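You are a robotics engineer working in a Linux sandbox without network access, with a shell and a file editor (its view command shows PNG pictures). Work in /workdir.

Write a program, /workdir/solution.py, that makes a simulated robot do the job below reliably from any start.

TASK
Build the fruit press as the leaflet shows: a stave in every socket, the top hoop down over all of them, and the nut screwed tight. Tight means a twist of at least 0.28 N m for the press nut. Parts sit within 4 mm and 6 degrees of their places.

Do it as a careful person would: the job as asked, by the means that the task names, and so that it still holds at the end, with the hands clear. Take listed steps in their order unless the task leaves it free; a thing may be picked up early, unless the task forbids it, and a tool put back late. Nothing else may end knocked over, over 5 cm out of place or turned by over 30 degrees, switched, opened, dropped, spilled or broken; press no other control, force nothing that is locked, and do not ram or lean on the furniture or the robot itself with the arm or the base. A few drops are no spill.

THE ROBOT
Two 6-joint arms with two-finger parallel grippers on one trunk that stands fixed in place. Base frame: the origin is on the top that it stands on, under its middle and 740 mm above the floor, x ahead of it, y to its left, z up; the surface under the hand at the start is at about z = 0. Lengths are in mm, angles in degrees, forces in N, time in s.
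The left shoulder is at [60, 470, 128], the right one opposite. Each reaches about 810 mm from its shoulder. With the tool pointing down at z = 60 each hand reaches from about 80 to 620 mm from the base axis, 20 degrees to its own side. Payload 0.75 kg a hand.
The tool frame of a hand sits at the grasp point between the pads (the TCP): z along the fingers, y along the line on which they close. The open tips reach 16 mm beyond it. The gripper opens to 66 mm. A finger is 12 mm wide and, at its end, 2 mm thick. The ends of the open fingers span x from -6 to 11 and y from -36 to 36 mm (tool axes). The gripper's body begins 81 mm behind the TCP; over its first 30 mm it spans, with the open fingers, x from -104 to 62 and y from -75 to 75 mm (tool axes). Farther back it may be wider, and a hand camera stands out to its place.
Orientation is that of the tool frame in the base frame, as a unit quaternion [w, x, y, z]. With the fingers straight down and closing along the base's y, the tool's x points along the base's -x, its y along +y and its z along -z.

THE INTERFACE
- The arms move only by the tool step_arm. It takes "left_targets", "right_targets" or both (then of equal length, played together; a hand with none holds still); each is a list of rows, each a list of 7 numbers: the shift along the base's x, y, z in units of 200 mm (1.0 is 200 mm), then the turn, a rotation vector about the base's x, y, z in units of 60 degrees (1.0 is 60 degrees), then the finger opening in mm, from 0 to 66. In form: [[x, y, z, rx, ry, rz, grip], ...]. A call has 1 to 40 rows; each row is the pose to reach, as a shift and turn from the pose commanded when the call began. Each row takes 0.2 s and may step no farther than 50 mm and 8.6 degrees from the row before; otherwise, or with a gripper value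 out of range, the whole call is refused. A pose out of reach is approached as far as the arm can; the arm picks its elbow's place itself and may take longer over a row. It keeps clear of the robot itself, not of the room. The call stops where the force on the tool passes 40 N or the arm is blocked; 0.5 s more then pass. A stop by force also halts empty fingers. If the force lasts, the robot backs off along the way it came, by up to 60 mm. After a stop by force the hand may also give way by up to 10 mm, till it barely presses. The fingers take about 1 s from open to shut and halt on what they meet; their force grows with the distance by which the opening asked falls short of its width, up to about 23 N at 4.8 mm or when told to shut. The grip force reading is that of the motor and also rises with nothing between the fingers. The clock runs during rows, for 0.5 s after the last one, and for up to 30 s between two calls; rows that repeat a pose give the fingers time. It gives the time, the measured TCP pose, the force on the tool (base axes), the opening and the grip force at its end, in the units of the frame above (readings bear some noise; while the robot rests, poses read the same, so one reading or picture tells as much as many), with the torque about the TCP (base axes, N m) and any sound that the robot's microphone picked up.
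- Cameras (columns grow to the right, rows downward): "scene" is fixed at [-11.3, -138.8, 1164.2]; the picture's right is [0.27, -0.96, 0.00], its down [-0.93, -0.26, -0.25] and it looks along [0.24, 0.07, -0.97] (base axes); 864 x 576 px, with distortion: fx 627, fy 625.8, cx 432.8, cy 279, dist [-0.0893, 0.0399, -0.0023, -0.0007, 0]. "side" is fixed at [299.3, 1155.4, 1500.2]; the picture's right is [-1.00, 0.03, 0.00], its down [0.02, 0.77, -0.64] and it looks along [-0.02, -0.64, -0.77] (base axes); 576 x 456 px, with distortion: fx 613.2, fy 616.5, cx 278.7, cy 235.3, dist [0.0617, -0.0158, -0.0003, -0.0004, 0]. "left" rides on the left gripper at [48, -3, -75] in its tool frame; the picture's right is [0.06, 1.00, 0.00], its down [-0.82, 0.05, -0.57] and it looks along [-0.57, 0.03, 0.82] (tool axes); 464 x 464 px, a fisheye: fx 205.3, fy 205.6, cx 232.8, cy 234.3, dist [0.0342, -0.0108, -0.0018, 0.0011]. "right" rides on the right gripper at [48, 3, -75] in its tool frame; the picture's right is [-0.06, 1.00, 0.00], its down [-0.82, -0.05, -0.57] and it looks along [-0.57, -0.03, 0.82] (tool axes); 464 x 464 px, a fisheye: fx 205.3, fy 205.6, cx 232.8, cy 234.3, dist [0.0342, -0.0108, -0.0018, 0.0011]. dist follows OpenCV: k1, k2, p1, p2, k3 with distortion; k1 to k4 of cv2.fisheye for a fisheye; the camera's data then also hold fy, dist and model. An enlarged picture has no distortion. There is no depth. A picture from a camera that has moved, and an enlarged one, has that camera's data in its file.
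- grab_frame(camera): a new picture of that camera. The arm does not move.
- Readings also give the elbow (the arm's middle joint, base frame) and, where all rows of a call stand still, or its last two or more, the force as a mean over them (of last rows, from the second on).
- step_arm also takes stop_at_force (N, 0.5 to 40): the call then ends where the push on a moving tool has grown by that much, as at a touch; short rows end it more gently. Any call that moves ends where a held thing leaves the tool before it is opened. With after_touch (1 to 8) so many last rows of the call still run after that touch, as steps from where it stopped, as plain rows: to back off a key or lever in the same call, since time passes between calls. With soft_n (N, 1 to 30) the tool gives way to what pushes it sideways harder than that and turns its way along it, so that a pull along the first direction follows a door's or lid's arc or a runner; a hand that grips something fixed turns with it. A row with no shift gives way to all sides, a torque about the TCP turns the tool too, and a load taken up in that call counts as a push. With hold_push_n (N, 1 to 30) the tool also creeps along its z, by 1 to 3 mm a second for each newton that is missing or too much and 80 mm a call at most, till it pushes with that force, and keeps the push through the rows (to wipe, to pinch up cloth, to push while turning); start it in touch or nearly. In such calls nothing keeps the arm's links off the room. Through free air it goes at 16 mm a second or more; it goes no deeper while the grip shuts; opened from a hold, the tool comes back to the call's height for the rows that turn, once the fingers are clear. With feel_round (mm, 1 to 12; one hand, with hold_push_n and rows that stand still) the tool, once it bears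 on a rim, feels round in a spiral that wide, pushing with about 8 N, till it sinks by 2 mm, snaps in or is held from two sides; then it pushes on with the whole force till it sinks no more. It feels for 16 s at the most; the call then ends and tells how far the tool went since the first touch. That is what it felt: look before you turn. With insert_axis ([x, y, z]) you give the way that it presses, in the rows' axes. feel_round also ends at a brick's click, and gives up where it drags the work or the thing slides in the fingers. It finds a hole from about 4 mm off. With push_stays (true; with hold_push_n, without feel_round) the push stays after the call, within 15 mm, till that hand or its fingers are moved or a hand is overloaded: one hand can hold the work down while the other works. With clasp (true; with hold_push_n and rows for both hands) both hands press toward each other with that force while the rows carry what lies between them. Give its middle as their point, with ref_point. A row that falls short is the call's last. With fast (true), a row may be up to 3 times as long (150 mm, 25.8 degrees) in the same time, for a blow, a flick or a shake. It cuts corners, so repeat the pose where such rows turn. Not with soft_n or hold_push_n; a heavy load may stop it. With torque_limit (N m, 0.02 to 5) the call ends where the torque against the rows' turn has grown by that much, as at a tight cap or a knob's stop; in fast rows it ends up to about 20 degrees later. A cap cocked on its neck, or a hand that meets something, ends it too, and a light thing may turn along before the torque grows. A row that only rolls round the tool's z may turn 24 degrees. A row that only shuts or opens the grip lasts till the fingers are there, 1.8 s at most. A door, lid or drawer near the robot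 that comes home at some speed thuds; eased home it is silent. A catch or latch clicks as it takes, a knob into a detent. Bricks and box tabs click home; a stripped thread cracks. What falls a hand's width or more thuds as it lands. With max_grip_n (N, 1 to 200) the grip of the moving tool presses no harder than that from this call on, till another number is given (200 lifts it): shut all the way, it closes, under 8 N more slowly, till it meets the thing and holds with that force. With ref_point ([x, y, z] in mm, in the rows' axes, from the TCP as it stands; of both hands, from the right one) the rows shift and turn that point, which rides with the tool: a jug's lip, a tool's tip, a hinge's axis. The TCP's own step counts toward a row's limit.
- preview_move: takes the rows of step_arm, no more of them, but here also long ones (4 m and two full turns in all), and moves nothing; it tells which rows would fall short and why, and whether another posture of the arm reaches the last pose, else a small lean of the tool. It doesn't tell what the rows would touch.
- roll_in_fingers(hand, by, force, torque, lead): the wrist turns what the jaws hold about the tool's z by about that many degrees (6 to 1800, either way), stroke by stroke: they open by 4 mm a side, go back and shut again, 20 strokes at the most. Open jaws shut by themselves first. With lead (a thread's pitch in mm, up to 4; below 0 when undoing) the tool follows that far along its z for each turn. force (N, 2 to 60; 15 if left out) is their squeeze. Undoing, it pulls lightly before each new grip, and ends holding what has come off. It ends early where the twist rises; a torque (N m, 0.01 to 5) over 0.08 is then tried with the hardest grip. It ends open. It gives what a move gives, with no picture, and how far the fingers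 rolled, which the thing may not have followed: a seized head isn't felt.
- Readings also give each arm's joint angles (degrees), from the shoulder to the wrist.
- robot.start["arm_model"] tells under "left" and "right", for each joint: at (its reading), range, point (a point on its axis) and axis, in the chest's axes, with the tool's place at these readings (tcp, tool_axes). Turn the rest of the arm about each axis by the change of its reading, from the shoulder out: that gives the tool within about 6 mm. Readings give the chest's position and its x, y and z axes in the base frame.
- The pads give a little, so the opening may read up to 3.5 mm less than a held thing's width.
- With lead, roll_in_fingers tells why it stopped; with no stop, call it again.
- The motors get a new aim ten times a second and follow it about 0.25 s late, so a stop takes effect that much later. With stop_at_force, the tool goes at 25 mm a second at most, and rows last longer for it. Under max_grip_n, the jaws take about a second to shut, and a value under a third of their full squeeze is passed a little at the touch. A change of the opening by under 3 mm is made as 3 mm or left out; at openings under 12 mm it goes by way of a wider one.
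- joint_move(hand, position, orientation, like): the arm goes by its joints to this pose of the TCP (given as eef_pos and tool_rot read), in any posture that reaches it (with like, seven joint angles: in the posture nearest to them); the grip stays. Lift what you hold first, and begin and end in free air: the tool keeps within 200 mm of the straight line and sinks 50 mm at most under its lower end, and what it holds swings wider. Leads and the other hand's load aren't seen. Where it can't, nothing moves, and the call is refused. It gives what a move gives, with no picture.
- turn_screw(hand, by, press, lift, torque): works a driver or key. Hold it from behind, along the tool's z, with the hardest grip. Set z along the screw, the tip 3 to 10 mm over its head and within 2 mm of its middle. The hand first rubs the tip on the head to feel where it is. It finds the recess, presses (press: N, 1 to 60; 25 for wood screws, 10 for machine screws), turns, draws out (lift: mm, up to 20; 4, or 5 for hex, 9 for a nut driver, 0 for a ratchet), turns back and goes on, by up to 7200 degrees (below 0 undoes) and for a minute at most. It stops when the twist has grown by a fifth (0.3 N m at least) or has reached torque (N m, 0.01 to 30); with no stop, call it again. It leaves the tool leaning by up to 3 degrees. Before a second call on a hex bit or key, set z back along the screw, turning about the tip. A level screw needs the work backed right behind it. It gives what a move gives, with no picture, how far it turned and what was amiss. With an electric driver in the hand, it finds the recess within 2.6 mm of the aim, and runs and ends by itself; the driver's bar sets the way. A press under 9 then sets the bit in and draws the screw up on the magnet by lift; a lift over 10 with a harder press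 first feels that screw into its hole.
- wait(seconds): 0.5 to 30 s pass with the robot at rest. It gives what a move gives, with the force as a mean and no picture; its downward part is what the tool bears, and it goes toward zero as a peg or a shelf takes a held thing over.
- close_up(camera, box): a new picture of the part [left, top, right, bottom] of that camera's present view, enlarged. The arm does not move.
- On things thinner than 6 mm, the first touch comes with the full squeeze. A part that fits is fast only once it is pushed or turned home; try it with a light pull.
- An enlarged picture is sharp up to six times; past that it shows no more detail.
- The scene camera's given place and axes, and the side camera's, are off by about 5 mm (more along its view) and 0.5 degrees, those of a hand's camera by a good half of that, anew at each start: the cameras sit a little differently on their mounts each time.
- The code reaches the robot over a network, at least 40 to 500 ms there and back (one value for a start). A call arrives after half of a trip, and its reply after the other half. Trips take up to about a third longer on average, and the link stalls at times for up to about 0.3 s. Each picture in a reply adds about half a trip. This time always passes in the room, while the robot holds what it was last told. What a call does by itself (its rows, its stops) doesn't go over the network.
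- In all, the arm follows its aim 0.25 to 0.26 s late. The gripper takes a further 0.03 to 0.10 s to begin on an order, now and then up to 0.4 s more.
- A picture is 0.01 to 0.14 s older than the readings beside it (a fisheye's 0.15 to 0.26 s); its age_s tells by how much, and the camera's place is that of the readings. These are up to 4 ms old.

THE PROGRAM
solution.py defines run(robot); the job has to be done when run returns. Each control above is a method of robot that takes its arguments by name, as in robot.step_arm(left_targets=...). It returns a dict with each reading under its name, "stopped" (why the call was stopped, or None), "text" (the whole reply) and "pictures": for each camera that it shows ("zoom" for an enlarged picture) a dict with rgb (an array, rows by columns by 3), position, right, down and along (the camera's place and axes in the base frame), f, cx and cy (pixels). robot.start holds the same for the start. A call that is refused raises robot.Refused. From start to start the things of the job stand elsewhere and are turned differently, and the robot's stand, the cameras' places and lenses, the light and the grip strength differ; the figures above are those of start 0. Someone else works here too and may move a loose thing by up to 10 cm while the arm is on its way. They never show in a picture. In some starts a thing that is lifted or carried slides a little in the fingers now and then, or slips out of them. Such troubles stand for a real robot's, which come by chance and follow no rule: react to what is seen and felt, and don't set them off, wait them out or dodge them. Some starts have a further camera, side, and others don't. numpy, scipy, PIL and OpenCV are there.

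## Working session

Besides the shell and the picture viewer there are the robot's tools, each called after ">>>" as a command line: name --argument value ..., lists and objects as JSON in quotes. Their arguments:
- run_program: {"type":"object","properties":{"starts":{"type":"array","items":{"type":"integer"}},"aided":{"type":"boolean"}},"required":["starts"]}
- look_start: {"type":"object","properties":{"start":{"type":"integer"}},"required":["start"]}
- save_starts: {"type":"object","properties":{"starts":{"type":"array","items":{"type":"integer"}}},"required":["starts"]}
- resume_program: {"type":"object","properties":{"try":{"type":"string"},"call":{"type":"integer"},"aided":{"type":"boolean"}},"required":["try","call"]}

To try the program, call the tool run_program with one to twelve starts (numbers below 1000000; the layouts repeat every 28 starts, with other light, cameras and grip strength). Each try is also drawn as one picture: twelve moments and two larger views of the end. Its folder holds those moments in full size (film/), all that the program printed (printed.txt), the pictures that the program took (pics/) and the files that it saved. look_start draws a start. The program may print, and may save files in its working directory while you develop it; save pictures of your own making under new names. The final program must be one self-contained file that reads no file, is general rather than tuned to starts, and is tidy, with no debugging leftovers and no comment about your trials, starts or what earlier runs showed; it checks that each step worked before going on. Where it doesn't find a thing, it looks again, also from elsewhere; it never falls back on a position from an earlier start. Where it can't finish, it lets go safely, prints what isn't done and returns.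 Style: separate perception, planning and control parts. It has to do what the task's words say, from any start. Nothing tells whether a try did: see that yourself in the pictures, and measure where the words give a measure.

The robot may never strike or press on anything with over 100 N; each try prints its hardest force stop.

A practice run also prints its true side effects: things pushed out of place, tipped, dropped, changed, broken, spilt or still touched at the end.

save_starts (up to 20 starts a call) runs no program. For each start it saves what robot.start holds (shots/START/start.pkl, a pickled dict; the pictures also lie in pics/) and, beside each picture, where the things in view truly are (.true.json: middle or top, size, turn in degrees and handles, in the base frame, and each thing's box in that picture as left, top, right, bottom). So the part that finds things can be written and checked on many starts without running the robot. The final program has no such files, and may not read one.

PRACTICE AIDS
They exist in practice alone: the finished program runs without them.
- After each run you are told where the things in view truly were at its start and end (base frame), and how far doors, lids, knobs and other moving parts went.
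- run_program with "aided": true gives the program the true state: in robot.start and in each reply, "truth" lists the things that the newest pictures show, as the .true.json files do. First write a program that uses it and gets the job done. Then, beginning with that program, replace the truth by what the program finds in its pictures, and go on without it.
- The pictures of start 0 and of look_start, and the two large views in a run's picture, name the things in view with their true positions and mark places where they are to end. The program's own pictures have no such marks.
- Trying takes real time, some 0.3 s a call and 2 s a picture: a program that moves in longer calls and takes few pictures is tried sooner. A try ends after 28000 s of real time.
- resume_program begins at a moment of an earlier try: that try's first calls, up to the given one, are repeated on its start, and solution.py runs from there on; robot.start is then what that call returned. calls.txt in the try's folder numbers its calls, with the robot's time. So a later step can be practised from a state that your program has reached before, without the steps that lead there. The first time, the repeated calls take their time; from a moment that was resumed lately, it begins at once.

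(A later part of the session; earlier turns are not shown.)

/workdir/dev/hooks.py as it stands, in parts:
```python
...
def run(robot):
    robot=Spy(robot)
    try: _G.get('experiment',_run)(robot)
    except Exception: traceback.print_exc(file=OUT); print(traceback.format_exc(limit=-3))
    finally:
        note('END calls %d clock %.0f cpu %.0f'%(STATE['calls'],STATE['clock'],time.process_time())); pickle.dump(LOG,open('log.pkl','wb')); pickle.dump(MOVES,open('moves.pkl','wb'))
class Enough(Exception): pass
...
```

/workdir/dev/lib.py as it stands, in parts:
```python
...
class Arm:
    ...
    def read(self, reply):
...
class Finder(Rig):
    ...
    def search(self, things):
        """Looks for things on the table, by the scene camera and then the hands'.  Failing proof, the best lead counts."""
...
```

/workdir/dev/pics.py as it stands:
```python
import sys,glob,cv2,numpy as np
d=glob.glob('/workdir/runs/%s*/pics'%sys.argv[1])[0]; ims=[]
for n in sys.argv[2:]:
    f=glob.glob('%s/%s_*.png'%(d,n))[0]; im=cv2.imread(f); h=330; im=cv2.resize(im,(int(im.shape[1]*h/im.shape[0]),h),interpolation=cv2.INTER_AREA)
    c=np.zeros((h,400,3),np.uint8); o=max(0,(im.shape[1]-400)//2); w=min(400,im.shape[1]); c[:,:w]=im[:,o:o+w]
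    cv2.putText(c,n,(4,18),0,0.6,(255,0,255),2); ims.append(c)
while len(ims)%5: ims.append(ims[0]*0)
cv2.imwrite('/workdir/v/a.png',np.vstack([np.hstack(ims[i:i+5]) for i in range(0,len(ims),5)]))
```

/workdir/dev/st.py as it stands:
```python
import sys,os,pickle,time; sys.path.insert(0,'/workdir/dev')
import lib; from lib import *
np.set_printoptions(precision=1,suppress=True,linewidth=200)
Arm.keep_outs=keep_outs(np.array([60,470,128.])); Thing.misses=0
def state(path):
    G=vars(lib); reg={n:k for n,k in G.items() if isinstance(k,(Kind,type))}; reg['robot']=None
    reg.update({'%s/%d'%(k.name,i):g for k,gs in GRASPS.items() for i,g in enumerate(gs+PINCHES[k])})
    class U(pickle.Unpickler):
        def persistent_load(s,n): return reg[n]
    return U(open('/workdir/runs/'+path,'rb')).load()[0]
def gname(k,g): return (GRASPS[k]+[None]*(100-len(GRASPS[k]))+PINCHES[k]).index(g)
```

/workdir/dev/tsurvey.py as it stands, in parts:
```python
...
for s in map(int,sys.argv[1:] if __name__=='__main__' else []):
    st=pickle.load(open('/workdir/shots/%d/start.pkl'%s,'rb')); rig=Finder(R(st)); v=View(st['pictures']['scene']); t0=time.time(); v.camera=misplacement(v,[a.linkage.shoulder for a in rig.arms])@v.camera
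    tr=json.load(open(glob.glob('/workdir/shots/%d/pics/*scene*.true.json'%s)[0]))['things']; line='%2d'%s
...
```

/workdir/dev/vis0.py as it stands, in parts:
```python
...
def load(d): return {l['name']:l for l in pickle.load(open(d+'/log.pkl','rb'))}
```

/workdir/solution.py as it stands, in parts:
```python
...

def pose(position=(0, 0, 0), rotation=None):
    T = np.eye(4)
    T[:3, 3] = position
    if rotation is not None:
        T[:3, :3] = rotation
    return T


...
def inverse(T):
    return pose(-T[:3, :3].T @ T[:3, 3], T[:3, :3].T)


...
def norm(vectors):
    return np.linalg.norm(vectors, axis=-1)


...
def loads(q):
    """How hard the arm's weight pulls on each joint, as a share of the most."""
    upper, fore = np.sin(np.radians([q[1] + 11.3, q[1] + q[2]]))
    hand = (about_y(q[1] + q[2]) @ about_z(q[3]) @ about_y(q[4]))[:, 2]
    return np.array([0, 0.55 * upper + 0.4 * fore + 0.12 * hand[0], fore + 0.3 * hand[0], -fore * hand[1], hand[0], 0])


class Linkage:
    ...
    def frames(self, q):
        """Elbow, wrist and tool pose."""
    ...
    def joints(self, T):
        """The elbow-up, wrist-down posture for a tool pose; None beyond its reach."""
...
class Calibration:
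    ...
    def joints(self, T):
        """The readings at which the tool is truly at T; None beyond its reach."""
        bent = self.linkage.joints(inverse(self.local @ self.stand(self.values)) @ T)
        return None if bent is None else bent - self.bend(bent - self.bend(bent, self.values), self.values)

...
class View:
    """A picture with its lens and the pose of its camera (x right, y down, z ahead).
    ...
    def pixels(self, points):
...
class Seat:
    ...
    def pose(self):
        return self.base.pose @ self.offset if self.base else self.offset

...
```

View /workdir/v/a.png

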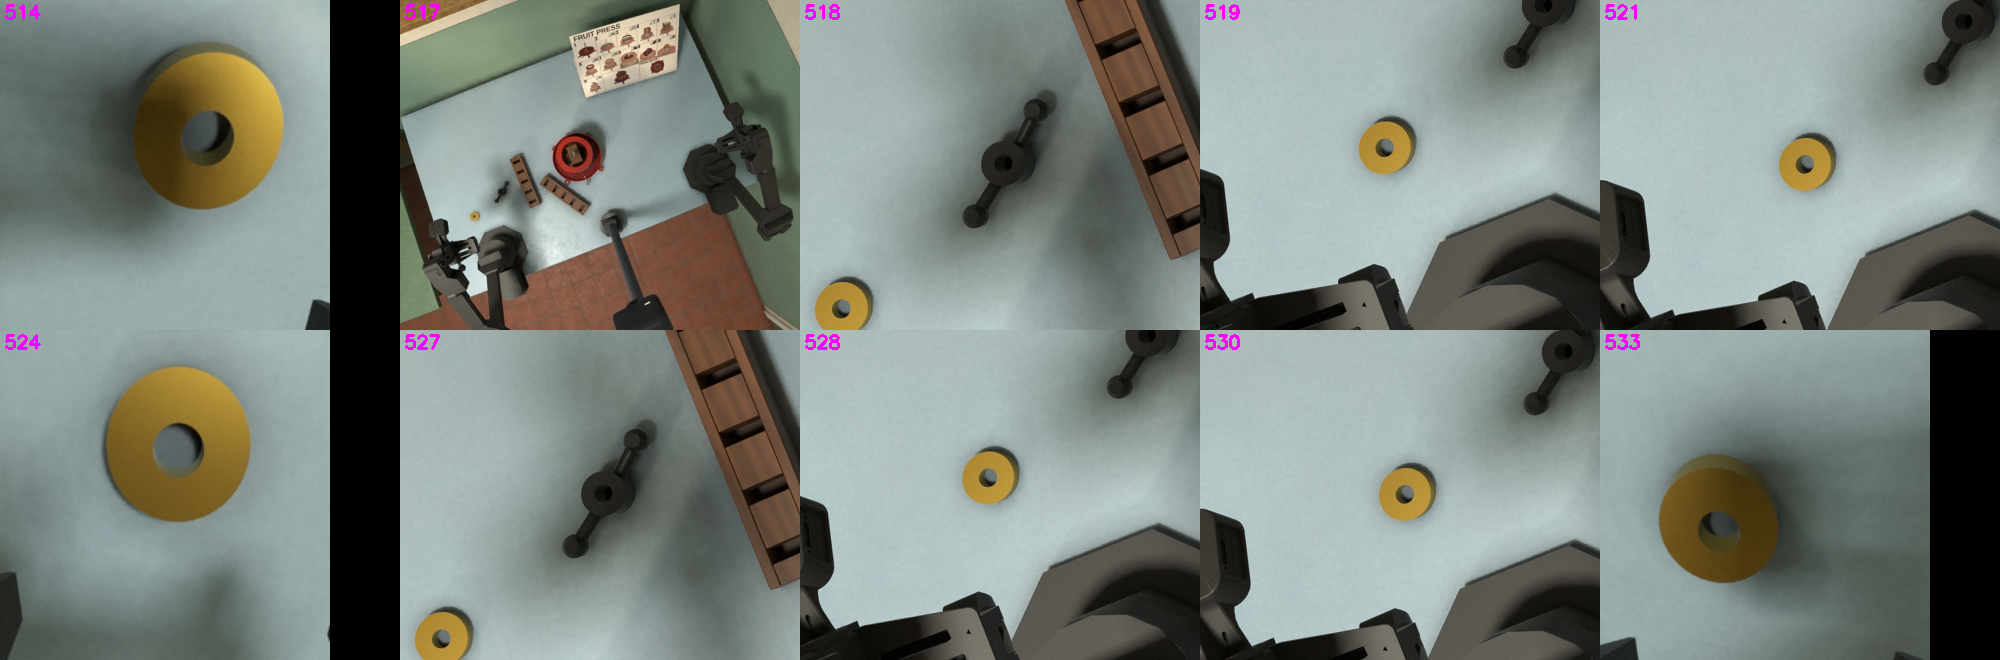

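```bash
cd /workdir; sed -n '300,352p' runs/042_start523532/calls.txt | tr '\n' ';'; ls runs/042_start523532/pics | grep png | awk -F_ '$1>=335 && $1<=400' | tr '\n' ' '; python3 dev/pics.py 042_start523532 $(ls runs/042_start523532/pics | grep png | awk -F_ '$1>=352 && $1<=446 {print $1}')
```

```text
300 621.4 s step_arm;301 622.7 s step_arm;302 625.1 s step_arm;303 625.5 s close_up;304 635.6 s step_arm;305 635.9 s close_up;306 636.7 s grab_frame;307 639.1 s step_arm;308 641.0 s step_arm;309 643.0 s step_arm;310 644.7 s step_arm;311 646.5 s step_arm;312 648.5 s step_arm;313 648.9 s close_up;314 657.0 s step_arm;315 658.3 s step_arm;316 658.6 s close_up;317 659.3 s close_up;318 661.2 s step_arm;319 663.1 s step_arm;320 663.4 s close_up;321 665.1 s step_arm;322 666.4 s step_arm;323 668.9 s step_arm;324 669.3 s close_up;325 679.1 s step_arm;326 679.5 s close_up;327 680.2 s grab_frame;328 682.5 s step_arm;329 684.5 s step_arm;330 686.6 s step_arm;331 688.3 s step_arm;332 689.6 s step_arm;333 691.7 s step_arm;334 692.0 s close_up;335 701.1 s step_arm;336 702.4 s step_arm;337 702.7 s close_up;338 705.0 s step_arm;339 706.7 s step_arm;340 707.0 s close_up;341 708.7 s step_arm;342 710.2 s step_arm;343 711.5 s step_arm;344 712.7 s step_arm;345 714.0 s step_arm;346 715.3 s step_arm;347 718.0 s step_arm;348 718.3 s close_up;349 721.7 s step_arm;350 724.5 s step_arm;351 725.8 s step_arm;352 730.3 s step_arm;335_zoom.png 336_zoom.png 340_zoom.png 347_zoom.png 349_zoom.png 350_left.png 358_zoom.png 361_zoom.png 362_zoom.png 365_zoom.png 369_zoom.png 371_zoom.png 372_left.png 380_zoom.png 383_zoom.png 386_zoom.png 394_zoom.png 
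```

View /workdir/v/a.png

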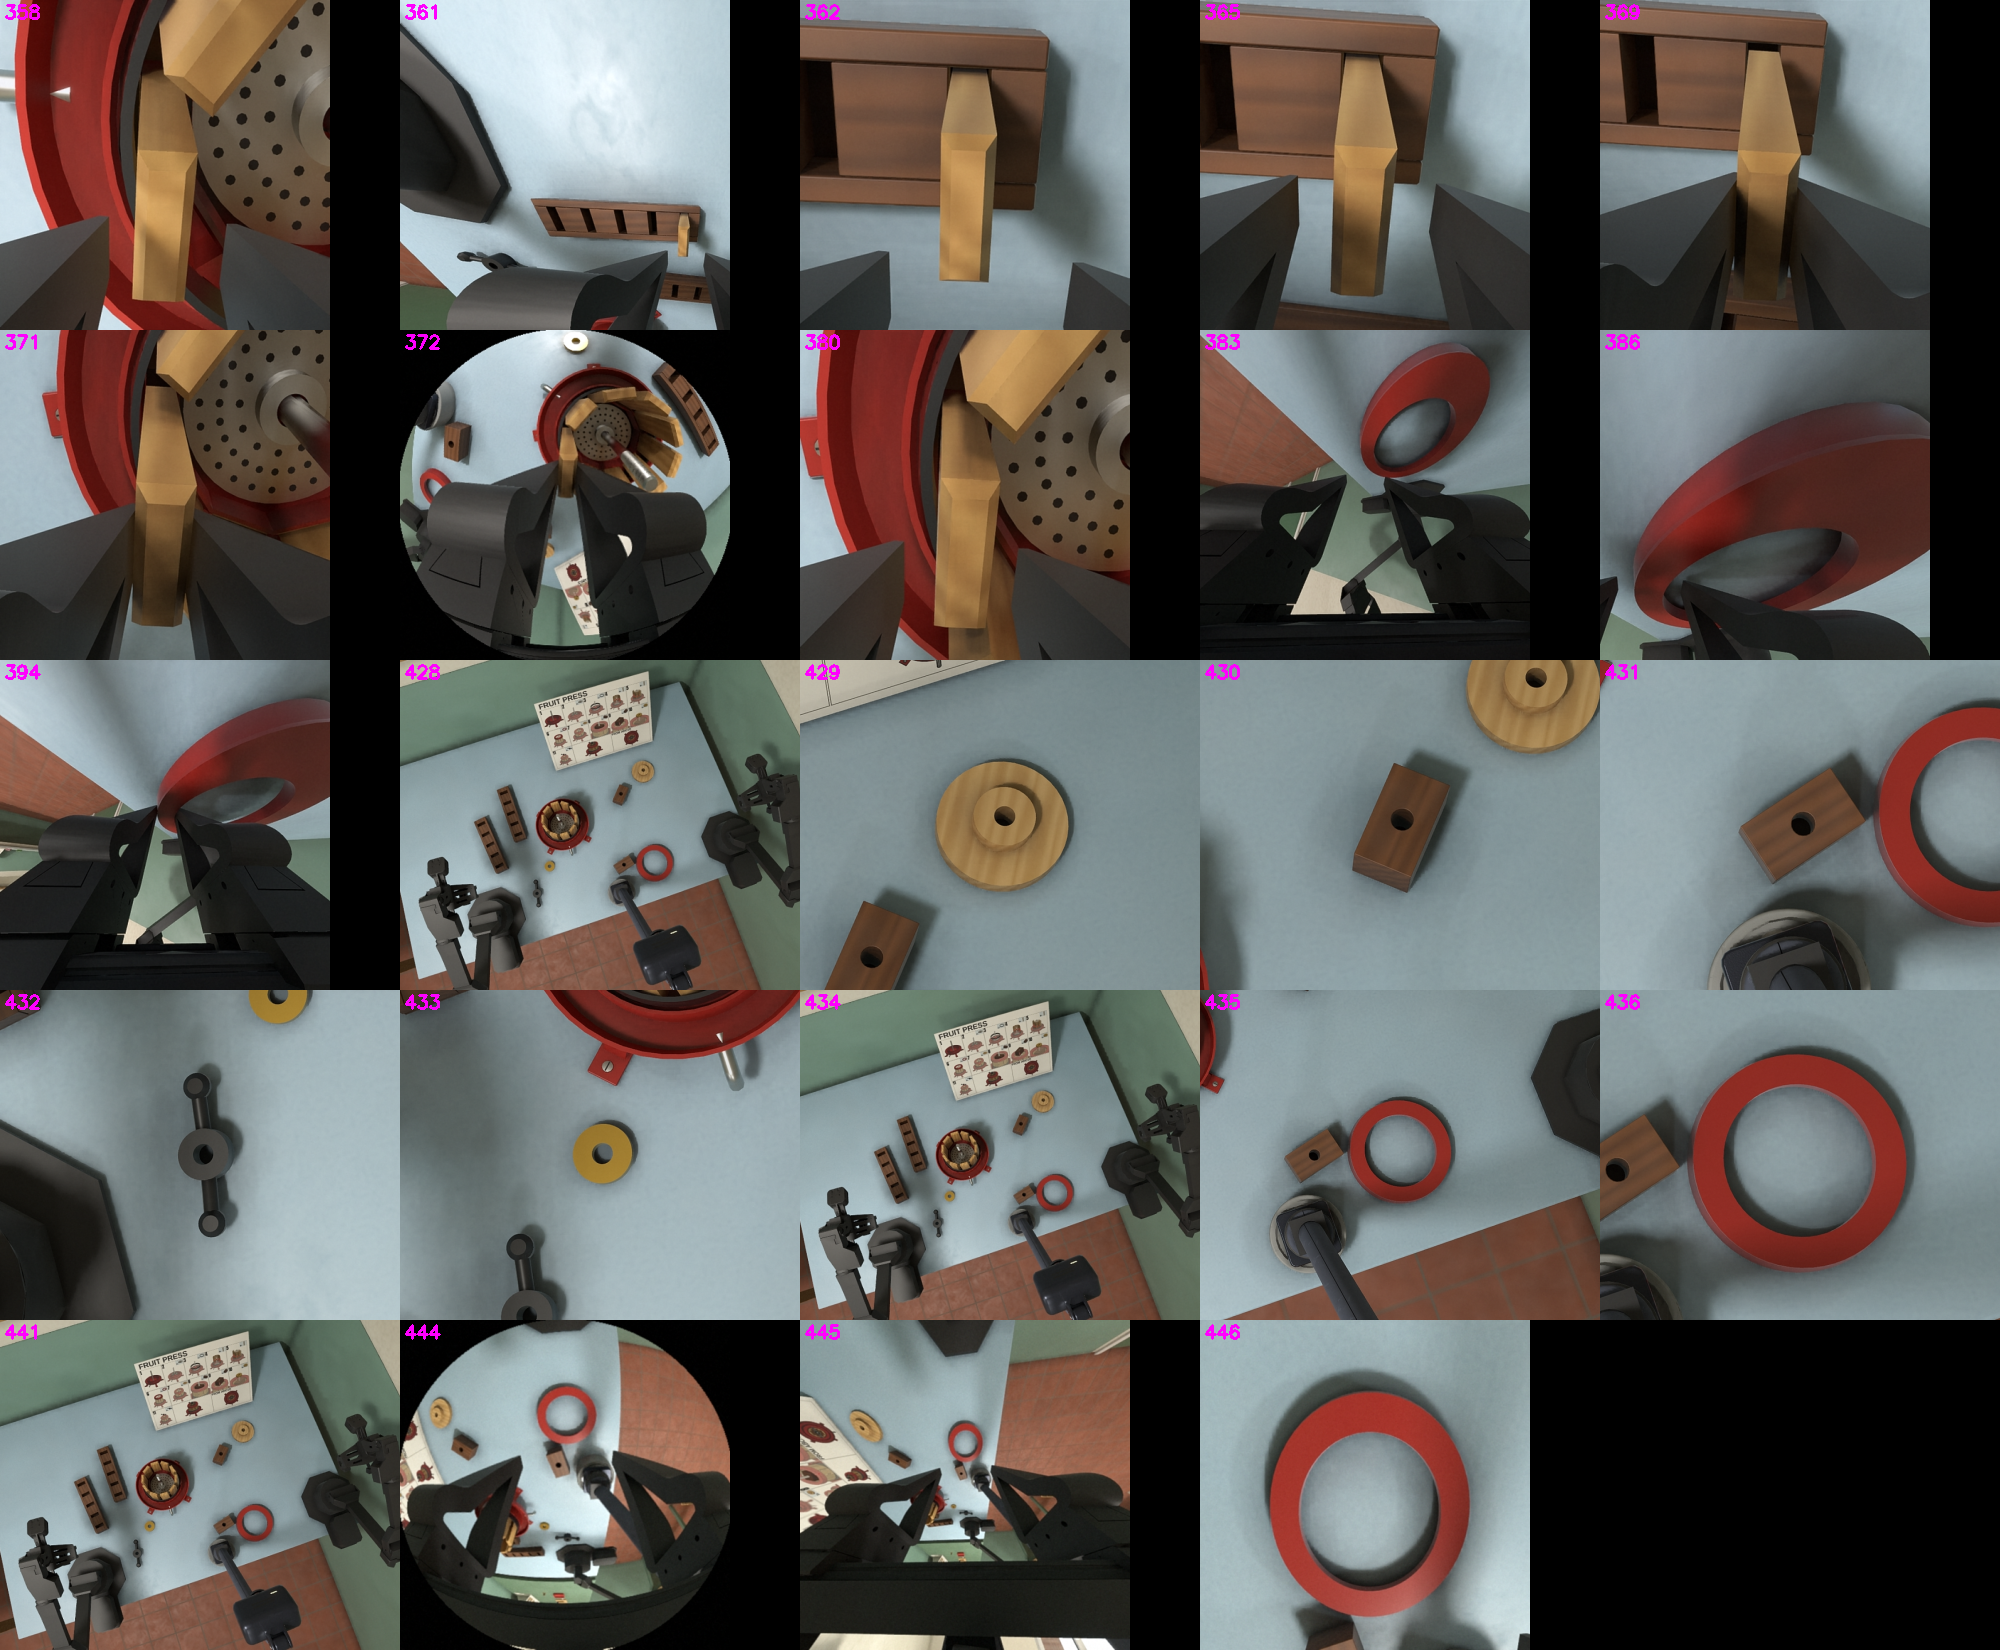

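```bash
cd /workdir/dev; export OMP_NUM_THREADS=1 PYTHONPATH=/workdir/dev:$PYTHONPATH; ls -d ../runs/*start44 ../runs/*start16 2>/dev/null; grep -h "MOVE top hoop\|MOVE lower hoop" ../runs/0[23]*/log.txt | awk '{print $2,$4,$6,$8}' | sort | uniq -c | sort -k5 -n -r | head -20; cat > /tmp/t.py <<'E'
from st import *
import json,cv2
b=state('036_start73/state_138.pkl')
d='/workdir/runs/042_start523532/pics/'
def cam(n):
    j=json.load(open(d+n+'.json')); u,_,vt=np.linalg.svd(np.stack([j['right'],j['down'],j['along']],1)); return pose(j['position'],u@vt)
for a,n in ((0,'383_zoom'),(0,'386_zoom'),(0,'394_zoom'),(1,'444_right'),(1,'474_right')):
    arm=b.arms[a]; T=cam(n)@inverse(arm.given_mount); q=arm.linkage.joints(T)
    print(n,T[:3,3],T[:3,2].round(2)*100,q,arm.linkage.frames(q)[0])
ims=[]
for s in range(28):
    st=pickle.load(open('/workdir/shots/%d/start.pkl'%s,'rb')); v=View(st['pictures']['scene'])
    X,Y=np.meshgrid(np.arange(1000,-700,-8.),np.arange(1100,-1100,-8.),indexing='ij')
    px=v.pixels(np.stack([X,Y,X*0-740],-1)).astype(np.float32)
    im=cv2.remap(st['pictures']['scene']['rgb'][:,:,::-1].copy(),px[...,0],px[...,1],cv2.INTER_LINEAR)
    for y in (600,800,-600,-800): c=int((1100-y)/8); im[::3,c]=(255,0,255) if abs(y)==600 else (255,255,0)
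    im[int(1400/8),::3]=(255,0,255)
    cv2.putText(im,str(s),(4,18),0,0.6,(0,0,255),2); ims.append(im)
cv2.imwrite('/workdir/v/a.png',np.vstack([np.hstack(ims[i:i+7]) for i in range(0,28,7)]))
E
python3 /tmp/t.py; sed -n 486,550p ../solution.py
```

```text
../runs/029_start44
      1 lower left 3 7.8
      1 lower left 3 6.4
      1 lower left 8 6.2
      1 lower left 3 6.1
      4 lower left 3 5.9
      2 top right 8 5.9
      1 top right 3 5.9
      1 top left 4 5.9
      1 lower left 8 5.9
      3 lower left 8 5.7
      2 lower left 8 5.5
      3 lower left 3 5.4
      2 lower left 8 5.4
      3 lower left 3 5.3
      1 lower left 8 5.3
      3 lower left 8 5.2
      2 lower left 3 5.2
      3 lower left 3 5.1
      2 lower left 8 5.1
      1 lower left 8 5.0
383_zoom [   7.6 -200.6   90.9] [-27. -46. -85.] [-89.9  54.3  34.6 -17.4  63.6  29.8] [ 60.5 191.4 254.2]
386_zoom [  12.9 -200.3   29.8] [-28. -44. -86.] [-89.2  57.6  39.5 -19.4  57.6  32.5] [ 63.9 184.7 237.9]
394_zoom [  10.7 -198.5   47.8] [-29. -42. -86.] [-89.1  57.5  36.2 -20.   61.9  31.8] [ 64.7 184.9 238.5]
444_right [  59.7 -149.4  286. ] [   2.    4. -100.] [90.7 -8.2 88.2 -1.  97.5  4.6] [  59.9 -453.5  433.4]
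474_right [  71.9 -146.2  286.8] [   2.    4. -100.] [88.5 -7.5 87.3 -1.  97.8  2.1] [  60.6 -449.5  433.2]

def loads(q):
    """How hard the arm's weight pulls on each joint, as a share of the most."""
    upper, fore = np.sin(np.radians([q[1] + 11.3, q[1] + q[2]]))
    hand = (about_y(q[1] + q[2]) @ about_z(q[3]) @ about_y(q[4]))[:, 2]
    return np.array([0, 0.55 * upper + 0.4 * fore + 0.12 * hand[0], fore + 0.3 * hand[0], -fore * hand[1], hand[0], 0])


class Linkage:
    """The nominal arm.  Joints: waist, shoulder, elbow, forearm roll, wrist pitch, tool roll."""

    def __init__(self, shoulder):
        self.shoulder = np.asarray(shoulder, float)

    def frames(self, q):
        """Elbow, wrist and tool pose."""
        R = about_z(q[0]) @ about_y(q[1])
        elbow = self.shoulder + R @ UPPER_ARM
        R = R @ about_y(q[2])
        wrist = elbow + R[:, 2] * FOREARM
        R = R @ about_z(q[3]) @ about_y(q[4]) @ about_z(q[5])
        return elbow, wrist, pose(wrist + R[:, 2] * WRIST_TO_TCP, R)

    def tool(self, q):
        return self.frames(q)[2]

    def joints(self, T):
        """The elbow-up, wrist-down posture for a tool pose; None beyond its reach."""
        wrist = T[:3, 3] - T[:3, 2] * WRIST_TO_TCP - self.shoulder
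        upper, kink = norm(UPPER_ARM), np.arctan2(UPPER_ARM[0], UPPER_ARM[2])
        cosine = (wrist @ wrist - upper ** 2 - FOREARM ** 2) / (2 * upper * FOREARM)
        if abs(cosine) > 1:
            return None
        bend = np.arccos(cosine)
        lean = (np.arctan2(norm(wrist[:2]), wrist[2])
                - np.arctan2(FOREARM * np.sin(bend), upper + FOREARM * np.cos(bend)))
        arm = [heading(wrist), np.degrees(lean - kink), np.degrees(bend + kink)]
        M = (about_z(arm[0]) @ about_y(arm[1] + arm[2])).T @ T[:3, :3]
        return np.array(arm + [heading(M[:, 2]), np.degrees(np.arccos(np.clip(M[2, 2], -1, 1))),
                               heading([-M[2, 0], M[2, 1]])])

    def room(self, q):
        """How many degrees a posture stays from the joints' ends, a straight elbow or wrist, and the forearm."""
        if q is None:
            return -1.0
        forearm = (about_y(q[4]) @ about_z(q[5]))[2] * -1
        block_to_forearm = np.degrees(np.arccos(forearm @ unit((-1, 0, 1))))
        return min((q - JOINT_LOW).min(), (JOINT_HIGH - q).min(), q[2] - 28, q[4] - 12, 110 - abs(q[3]), block_to_forearm - 25)

    def jacobian(self, q, point=None):
        """Step of the tool (turn, then shift of the point) for a degree of each joint."""
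        T = self.tool(q)
        point = T[:3, 3] if point is None else point
        return np.stack([step_between(T, self.tool(q + d * 0.01), point) * 100 for d in np.eye(6)], 1)

    def rows_between(self, start, goal):
        """Evenly spaced postures up to the goal, near enough to each other to be rows."""
        for count in itertools.count(1):
            postures = np.linspace(start, goal, count + 1)
            tools = [self.tool(q) for q in postures]
            steps = np.array([step_between(A, B, A[:3, 3]) for A, B in zip(tools, tools[1:])])
            rolls_only = np.abs(goal - start)[:5].max() < 1e-6
            if norm(steps[:, :3]).max() < (23 if rolls_only else 8.4) and norm(steps[:, 3:]).max() < 48:
                return postures[1:]
```

View /workdir/v/a.png

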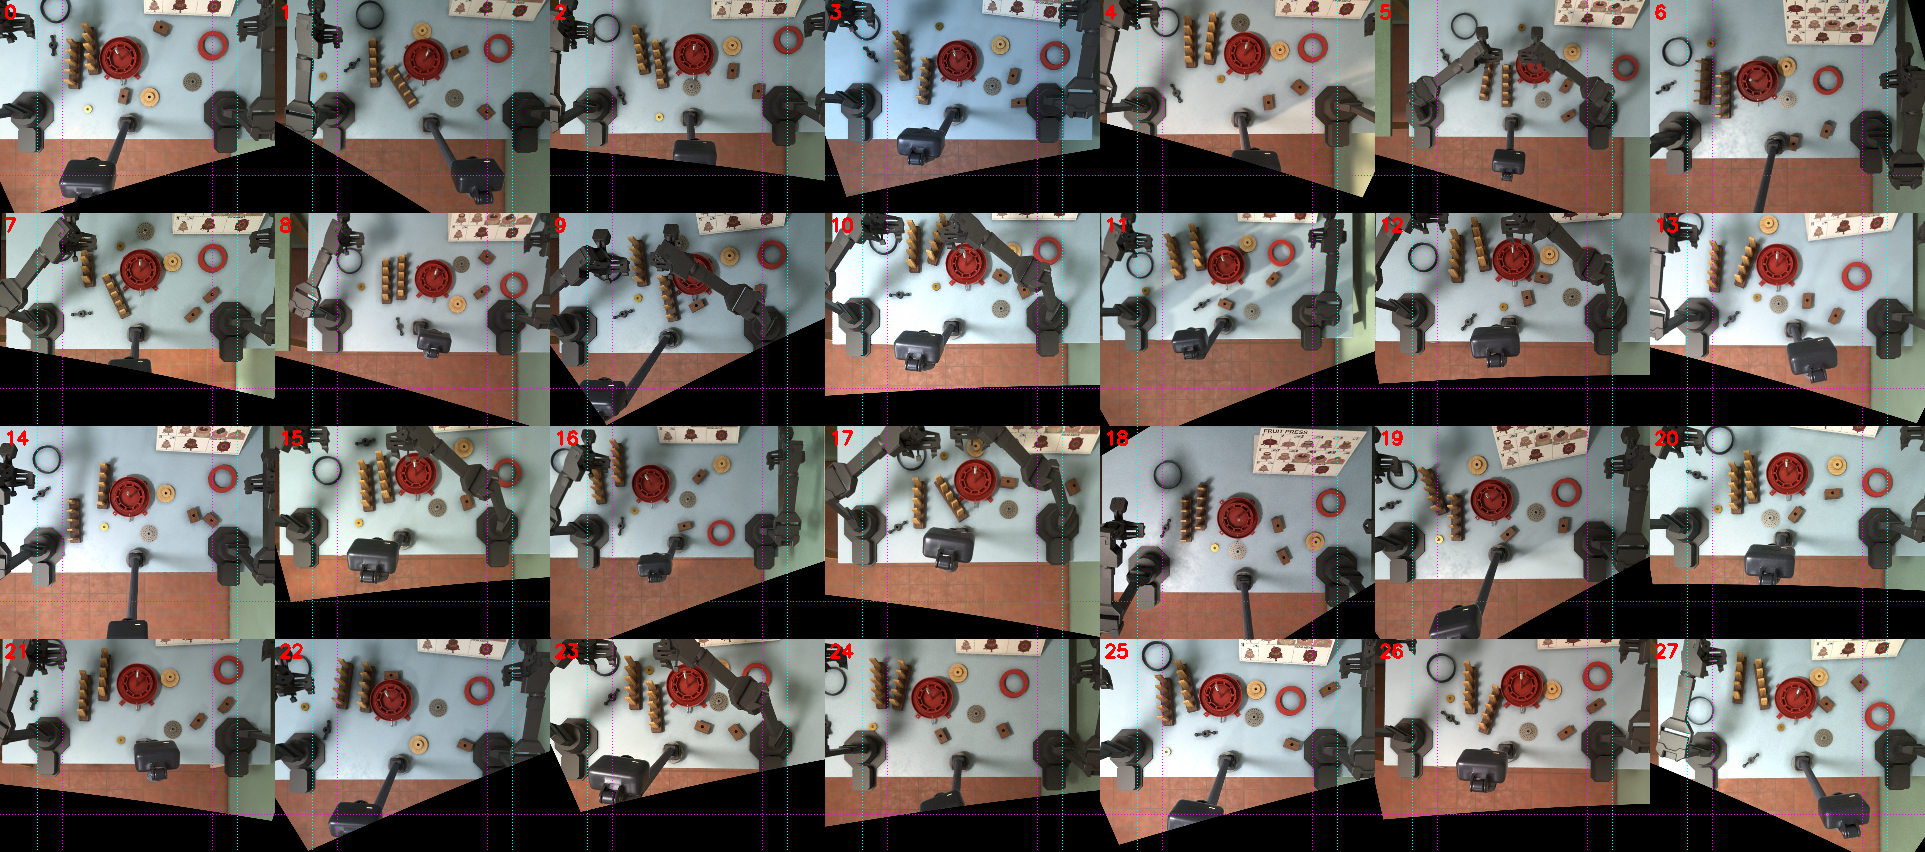

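```bash
cd /workdir/dev; export OMP_NUM_THREADS=1 PYTHONPATH=/workdir/dev:$PYTHONPATH; cat > /tmp/t.py <<'E'
from st import *
import glob,re,cv2,json
def out(hand,q):
    r=300*np.sin(np.radians(q[1]))+60*np.cos(np.radians(q[1]))
    return (r*np.sin(np.radians(q[0]))*(1 if hand=='left' else -1)) if r<0 else 0
rows=[]
for f in sorted(glob.glob('/workdir/runs/0[23]*/moves.pkl')):
    M=pickle.load(open(f,'rb'))
    if len(M)<150: continue
    s=int(re.search(r'start(\d+)',f)[1]); log=open(f.replace('moves.pkl','log.txt')).read()
    p=re.search(r'FOUND press \[\s*(\S+)\s+(\S+)',log)
    q3=sorted(min(m[3][2],m[6][2]) for m in M)
    ex={h:max([0]+[out(h,m[3]+(m[6]-m[3])*t) for m in M if m[0]==h for t in (0,1)]) for h in ('left','right')}
    print(f.split('/')[3],s%28,p and p[2],'minq3 %.0f n<45 %d n<55 %d'%(q3[0],sum(v<45 for v in q3),sum(v<55 for v in q3)),'out L %.0f R %.0f'%(ex['left'],ex['right']),'force',log.count('! step_arm stopped in row')-log.count('! step_arm stopped in row 0'),len(re.findall(r'!.*passed its limit',log)),'blocked',len(re.findall(r'!.*blocked',log)))
ims=[]
for f in ['/workdir/runs/042_start523532/pics/428_scene','/workdir/runs/042_start606845/pics/517_scene']:
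    j=json.load(open(f+'.json')); j['rgb']=cv2.imread(f+'.png'); j.setdefault('model','radial'); v=View(j)
    for z in (-740,0):
        X,Y=np.meshgrid(np.arange(800,-500,-2.5),np.arange(-200,-1000,-2.5),indexing='ij')
        px=v.pixels(np.stack([X,Y,X*0+z],-1)).astype(np.float32)
        im=cv2.remap(j['rgb'],px[...,0],px[...,1],cv2.INTER_LINEAR)
        for y in (-500,-600,-700,-800): im[::4,int((-200-y)/2.5)]=(255,0,255); cv2.putText(im,str(y),(int((-200-y)/2.5)-18,12),0,0.35,(0,0,255),1)
        ims.append(im)
cv2.imwrite('/workdir/v/a.png',np.hstack(ims))
E
python3 /tmp/t.py
```

```text
021_start29 1 32.1 minq3 36 n<45 59 n<55 119 out L 55 R 73 force 1 0 blocked 0
021_start31 3 -17.4 minq3 30 n<45 25 n<55 116 out L 22 R 160 force 1 0 blocked 0
021_start32 4 -20.3 minq3 34 n<45 71 n<55 172 out L 90 R 98 force 1 0 blocked 0
022_start31 3 None minq3 39 n<45 7 n<55 60 out L 8 R 208 force 1 0 blocked 0
024_start32 4 None minq3 34 n<45 20 n<55 46 out L 103 R 8 force 1 0 blocked 0
025_start34 6 79.8 minq3 35 n<45 12 n<55 39 out L 77 R 30 force 0 0 blocked 0
025_start37 9 -117.4 minq3 32 n<45 28 n<55 62 out L 17 R 100 force 1 0 blocked 0
025_start38 10 -70. minq3 27 n<45 29 n<55 80 out L 18 R 71 force 1 0 blocked 0
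025_start41 13 83.3 minq3 33 n<45 10 n<55 44 out L 87 R 8 force 1 0 blocked 0
029_start33 5 -119.5 minq3 32 n<45 9 n<55 34 out L 55 R 101 force 1 0 blocked 0
029_start39 11 -18.7 minq3 31 n<45 76 n<55 121 out L 21 R 34 force 1 0 blocked 0
029_start44 16 132.8 minq3 28 n<45 9 n<55 15 out L 107 R 6 force 3 2 blocked 0
029_start46 18 26.5 minq3 37 n<45 50 n<55 85 out L 44 R 21 force 1 0 blocked 0
029_start50 22 32.2 minq3 32 n<45 54 n<55 103 out L 39 R 124 force 1 0 blocked 0
029_start51 23 -68.6 minq3 30 n<45 37 n<55 83 out L 23 R 88 force 1 0 blocked 0
029_start52 24 131.7 minq3 33 n<45 22 n<55 31 out L 106 R 7 force 3 2 blocked 0
029_start55 27 31.8 minq3 35 n<45 56 n<55 94 out L 44 R 40 force 1 0 blocked 0
030_start28 0 30. minq3 31 n<45 53 n<55 87 out L 42 R 102 force 2 0 blocked 0
030_start30 2 -23.3 minq3 34 n<45 17 n<55 66 out L 15 R 85 force 0 0 blocked 0
030_start35 7 -17.4 minq3 30 n<45 65 n<55 117 out L 32 R 85 force 1 0 blocked 0
030_start36 8 -68.8 minq3 30 n<45 45 n<55 95 out L 19 R 96 force 1 0 blocked 0
030_start40 12 -21. minq3 29 n<45 71 n<55 136 out L 29 R 39 force 1 0 blocked 0
030_start42 14 32. minq3 31 n<45 51 n<55 99 out L 153 R 80 force 2 0 blocked 0
030_start43 15 -72. minq3 32 n<45 41 n<55 110 out L 11 R 63 force 1 0 blocked 0
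035_start45 17 -68.6 minq3 36 n<45 16 n<55 91 out L 78 R 98 force 0 0 blocked 0
035_start47 19 33.1 minq3 34 n<45 14 n<55 78 out L 70 R 14 force 1 0 blocked 0
035_start48 20 -19.7 minq3 31 n<45 69 n<55 134 out L 90 R 35 force 1 0 blocked 0
035_start49 21 30.9 minq3 34 n<45 54 n<55 95 out L 72 R 47 force 1 0 blocked 0
035_start53 25 32.9 minq3 32 n<45 79 n<55 103 out L 72 R 4 force 1 0 blocked 0
035_start54 26 -68.9 minq3 31 n<45 41 n<55 84 out L 13 R 77 force 1 0 blocked 0
035_start58 2 -23.6 minq3 30 n<45 69 n<55 147 out L 15 R 40 force 1 0 blocked 0
035_start80 24 132.2 minq3 33 n<45 5 n<55 9 out L 108 R 4 force 1 0 blocked 0
036_start108 24 133. minq3 32 n<45 16 n<55 29 out L 108 R 3 force 1 0 blocked 0
036_start73 17 -73.7 minq3 31 n<45 26 n<55 92 out L 92 R 95 force 1 0 blocked 0
037_start73 17 None minq3 30 n<45 17 n<55 28 out L 92 R 142 force 3 2 blocked 0
```

View /workdir/v/a.png

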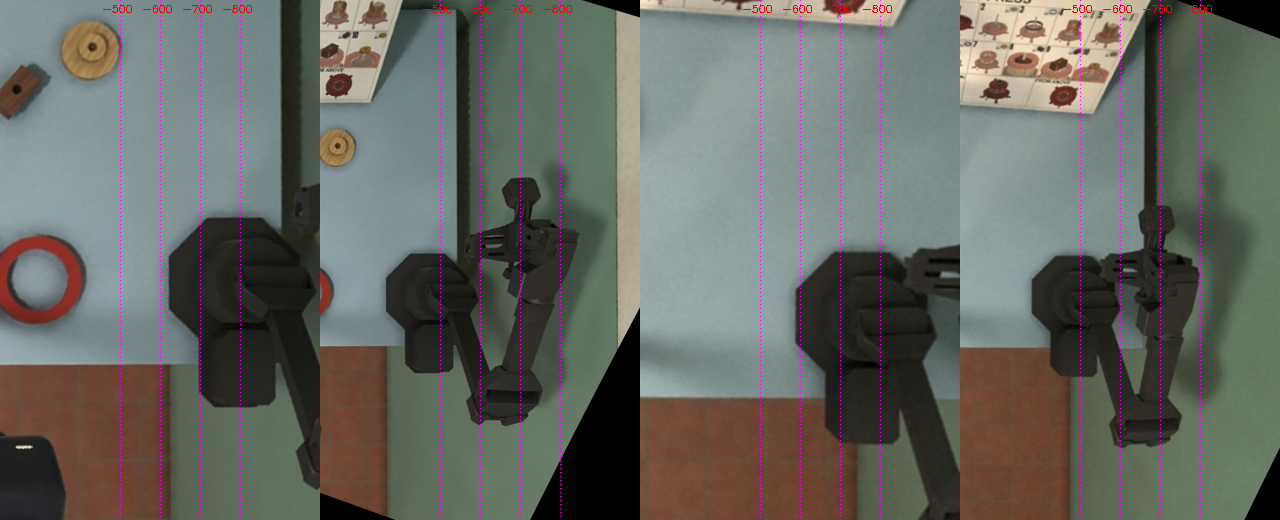

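```bash
cd /workdir/dev; export OMP_NUM_THREADS=1 PYTHONPATH=/workdir/dev:$PYTHONPATH; sed -n 871,905p ../solution.py; grep -v "^    #" ../runs/029_start44/log.txt | grep -B7 -A4 "passed its limit" | cut -c1-170 | head -40; cat > /tmp/t.py <<'E'
from st import *
import glob,re
def index(q):
    l=loads(q); t2=(0.46+1.13*abs(l[1]))*3.1; t3=1.7
    a=np.radians(q[1]+11.3); b=np.radians(q[1]+q[2])
    u=.306*np.array([np.sin(a),np.cos(a)]); f=.3*np.array([np.sin(b),np.cos(b)]); w=u+f
    A=np.array([[w[1],-w[0]],[f[1],-f[0]]])
    return norm(np.linalg.solve(A,[t2,-t3]))
print([index(np.array(q)) for q in ([-89.9,54.3,34.6,-17.4,63.6,29.8],[-89.2,57.6,39.5,-19.4,57.6,32.5],[-89.1,57.5,36.2,-20,61.9,31.8],[-30.8,30.8,90.5,-13.6,86.3,8.1])])
for f in sorted(glob.glob('/workdir/runs/0[23]*/moves.pkl')):
    M=pickle.load(open(f,'rb'))
    if len(M)<150: continue
    s=int(re.search(r'start(\d+)',f)[1])
    top=sorted(((index(m[6]),m[0][0],m[6][1:3].round().tolist(),int(m[9])) for m in M),reverse=True)
    print(f.split('/')[3],s%28,'n>60:',sum(t[0]>60 for t in top),'n>70:',sum(t[0]>70 for t in top),['%.0f %s %s t%d'%t for t in top[:2]])
E
python3 /tmp/t.py
```

```text
def table_grid(x_range, y_range, step):
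    x, y = np.meshgrid(np.arange(*x_range, step), np.arange(*y_range, step))
    return np.stack([x, y, 0.0 * x], -1)


def table_colour(view):
    """The usual colour of the table top in this picture."""
    pixels = view.pixels(table_grid((0, 600), (-600, 600), 12))
    colours = view.sample(pixels[view.shows(pixels)])
    warmth = np.log((colours[:, 0] + 6) / (colours[:, 2] + 6))
    colours = colours[warmth <= np.median(warmth)]
    return np.median(colours[colours.sum(1) >= np.percentile(colours.sum(1), 30)], axis=0)


def likeness(colours, table, ranges):
    """From 0 to 1: how well colours fall into ranges of warmth, greenness and lightness."""
    red, green, blue = np.moveaxis(np.log((colours + 6) / (table + 6)), -1, 0)
    features = red - blue, green - (red + blue) / 2, (red + green + blue) / 3
    outside = sum((np.maximum(np.maximum(low - value, value - high), 0) / slack) ** 2
                  for value, (low, high), slack in zip(features, ranges, (0.12, 0.04, 0.2)))
    return np.exp(-0.5 * outside)


def colour_match(view, kind, T):
    points = carry(T, kind.faces if is_upright(T) else kind.shape.core)
    pixels = view.pixels(points)
    seen = view.shows(pixels) & ~view.hidden(points)
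    return float(np.where(seen, likeness(view.sample(pixels), view.table, kind.colour), 0.3).mean())


def conviction(view, kind, fit):
    """From 0 to 1: how well both edges and colour speak for a fit."""
    return fit.support * np.sqrt(colour_match(view, kind, fit.pose))


  grip l [-194.2 -348.    72.7] lean 40.1 w45.9 c354 t753 +1 
  slide l [-198.7 -342.8   44.8] lean 39.4 w45.9 c356 t756 +1 [ 0.1 -0.2  0.3  1.5  0.4 -2.2]
  slide l [-197.3 -342.7   22.3] lean 39.3 w45.9 c357 t758 +1 [ 0.  -0.1  0.1  0.1  0.3  0.3]
  trim l [-197.1 -342.2   21. ] lean 39.2 w45.9 c359 t760 +1 [-0.1 -0.1  0.1  0.4  0.1 -0.7]
  grip l [-197.2 -342.5   21.5] lean 39.4 w20.8 c360 t761 +1 
  slide l [-252.2 -359.9   25.8] lean 1.2 w20.5 c361 t764 +1 [-0.9  0.5  0.5 -0.6 -1.1  5.9]
  see_load l [-252.6 -357.1   26.9] lean 1.2 w20.5 c362 t764 +1 [ 0.2 -0.8  0.  -0.6 -2.2  0.9]
    ! step_arm stopped in row 15 (left hand): the force on the tool passed its limit at 40 N (the readings are from after the stop); the commanded pose is now the measure
SETBACK the left arm was stopped: stopped in row 15 (left hand): the force on the tool passed its limit at 40 N (the readings are from after the stop); the commanded pose
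    ! step_arm stopped in row 8 (left hand): the force on the tool passed its limit at 40 N (the readings are from after the stop); the commanded pose is now the measured
  slide l [-235.2 -348.1  201.2] lean 2.5 w20.5 c364 t774 +1 [-1.4  0.1  0.1  2.8  2.1 20.3]
  grip l [-235.4 -348.1  200.9] lean 2.5 w20.5 c365 t775 +1 
  go l [214.  344.7  13.5] lean 1.4 w20.5 c367 t786 +2 
  slide l [221.5 347.6   5.7] lean 0.5 w20.5 c368 t788 +1 [ 0.4  0.3 -0.2 -1.5 -0.8 -8.9]
[np.float64(66.8966783525897), np.float64(55.78108077318068), np.float64(62.881135463149874), np.float64(19.955247410306097)]
021_start29 1 n>60: 0 n>70: 0 ['58 l [35.0, 36.0] t193', '57 l [34.0, 37.0] t783']
021_start31 3 n>60: 3 n>70: 2 ['78 l [43.0, 30.0] t419', '76 l [44.0, 31.0] t590']
021_start32 4 n>60: 5 n>70: 0 ['66 r [46.0, 35.0] t244', '64 r [34.0, 34.0] t840']
022_start31 3 n>60: 0 n>70: 0 ['53 r [33.0, 39.0] t1133', '53 l [34.0, 39.0] t1452']
024_start32 4 n>60: 2 n>70: 0 ['69 r [48.0, 34.0] t452', '69 r [46.0, 34.0] t440']
025_start34 6 n>60: 2 n>70: 0 ['64 r [37.0, 35.0] t793', '62 r [35.0, 35.0] t80']
025_start37 9 n>60: 3 n>70: 0 ['69 l [38.0, 33.0] t57', '63 r [55.0, 36.0] t906']
025_start38 10 n>60: 3 n>70: 0 ['68 r [36.0, 33.0] t837', '66 r [37.0, 33.0] t124']
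025_start41 13 n>60: 3 n>70: 0 ['68 r [36.0, 33.0] t80', '65 l [35.0, 33.0] t905']
029_start33 5 n>60: 1 n>70: 0 ['69 l [37.0, 33.0] t47', '56 l [35.0, 37.0] t53']
029_start39 11 n>60: 24 n>70: 5 ['72 r [39.0, 31.0] t914', '71 r [37.0, 32.0] t692']
029_start44 16 n>60: 1 n>70: 1 ['87 r [40.0, 28.0] t90', '59 l [41.0, 37.0] t773']
029_start46 18 n>60: 0 n>70: 0 ['57 l [35.0, 37.0] t146', '55 r [39.0, 38.0] t902']
029_start50 22 n>60: 2 n>70: 1 ['70 r [40.0, 32.0] t1168', '62 l [35.0, 35.0] t954']
029_start51 23 n>60: 2 n>70: 1 ['77 l [43.0, 30.0] t534', '67 r [37.0, 33.0] t122']
029_start52 24 n>60: 3 n>70: 0 ['68 l [51.0, 34.0] t930', '67 r [38.0, 33.0] t96']
029_start55 27 n>60: 3 n>70: 0 ['64 r [37.0, 35.0] t633', '63 r [38.0, 35.0] t720']
030_start28 0 n>60: 2 n>70: 1 ['74 r [40.0, 31.0] t895', '65 l [35.0, 34.0] t847']
030_start30 2 n>60: 2 n>70: 0 ['65 r [37.0, 34.0] t134', '62 l [39.0, 35.0] t536']
030_start35 7 n>60: 5 n>70: 1 ['78 l [38.0, 30.0] t1122', '67 r [37.0, 33.0] t1220']
030_start36 8 n>60: 5 n>70: 1 ['78 l [40.0, 30.0] t935', '67 l [42.0, 33.0] t393']
030_start40 12 n>60: 28 n>70: 11 ['83 l [43.0, 29.0] t232', '77 r [37.0, 30.0] t817']
030_start42 14 n>60: 3 n>70: 1 ['73 r [37.0, 31.0] t1076', '69 r [40.0, 33.0] t1136']
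030_start43 15 n>60: 3 n>70: 0 ['70 l [40.0, 32.0] t622', '65 l [40.0, 34.0] t476']
035_start45 17 n>60: 1 n>70: 0 ['61 l [38.0, 36.0] t172', '59 r [43.0, 37.0] t544']
035_start47 19 n>60: 1 n>70: 0 ['64 l [35.0, 34.0] t665', '59 r [37.0, 36.0] t792']
035_start48 20 n>60: 12 n>70: 1 ['74 r [38.0, 31.0] t120', '68 r [36.0, 33.0] t734']
035_start49 21 n>60: 2 n>70: 0 ['66 r [38.0, 34.0] t690', '64 r [36.0, 34.0] t736']
035_start53 25 n>60: 5 n>70: 1 ['74 r [48.0, 32.0] t277', '67 r [36.0, 33.0] t743']
035_start54 26 n>60: 4 n>70: 1 ['72 r [36.0, 31.0] t815', '64 l [39.0, 34.0] t275']
035_start58 2 n>60: 4 n>70: 2 ['78 r [39.0, 30.0] t117', '72 r [35.0, 31.0] t804']
035_start80 24 n>60: 2 n>70: 0 ['67 r [39.0, 33.0] t96', '61 r [36.0, 36.0] t77']
036_start108 24 n>60: 1 n>70: 1 ['72 r [39.0, 32.0] t100', '60 r [36.0, 36.0] t81']
036_start73 17 n>60: 2 n>70: 1 ['74 r [38.0, 31.0] t139', '60 l [39.0, 36.0] t582']
037_start73 17 n>60: 3 n>70: 1 ['81 l [43.0, 30.0] t1141', '68 l [42.0, 33.0] t1147']
```

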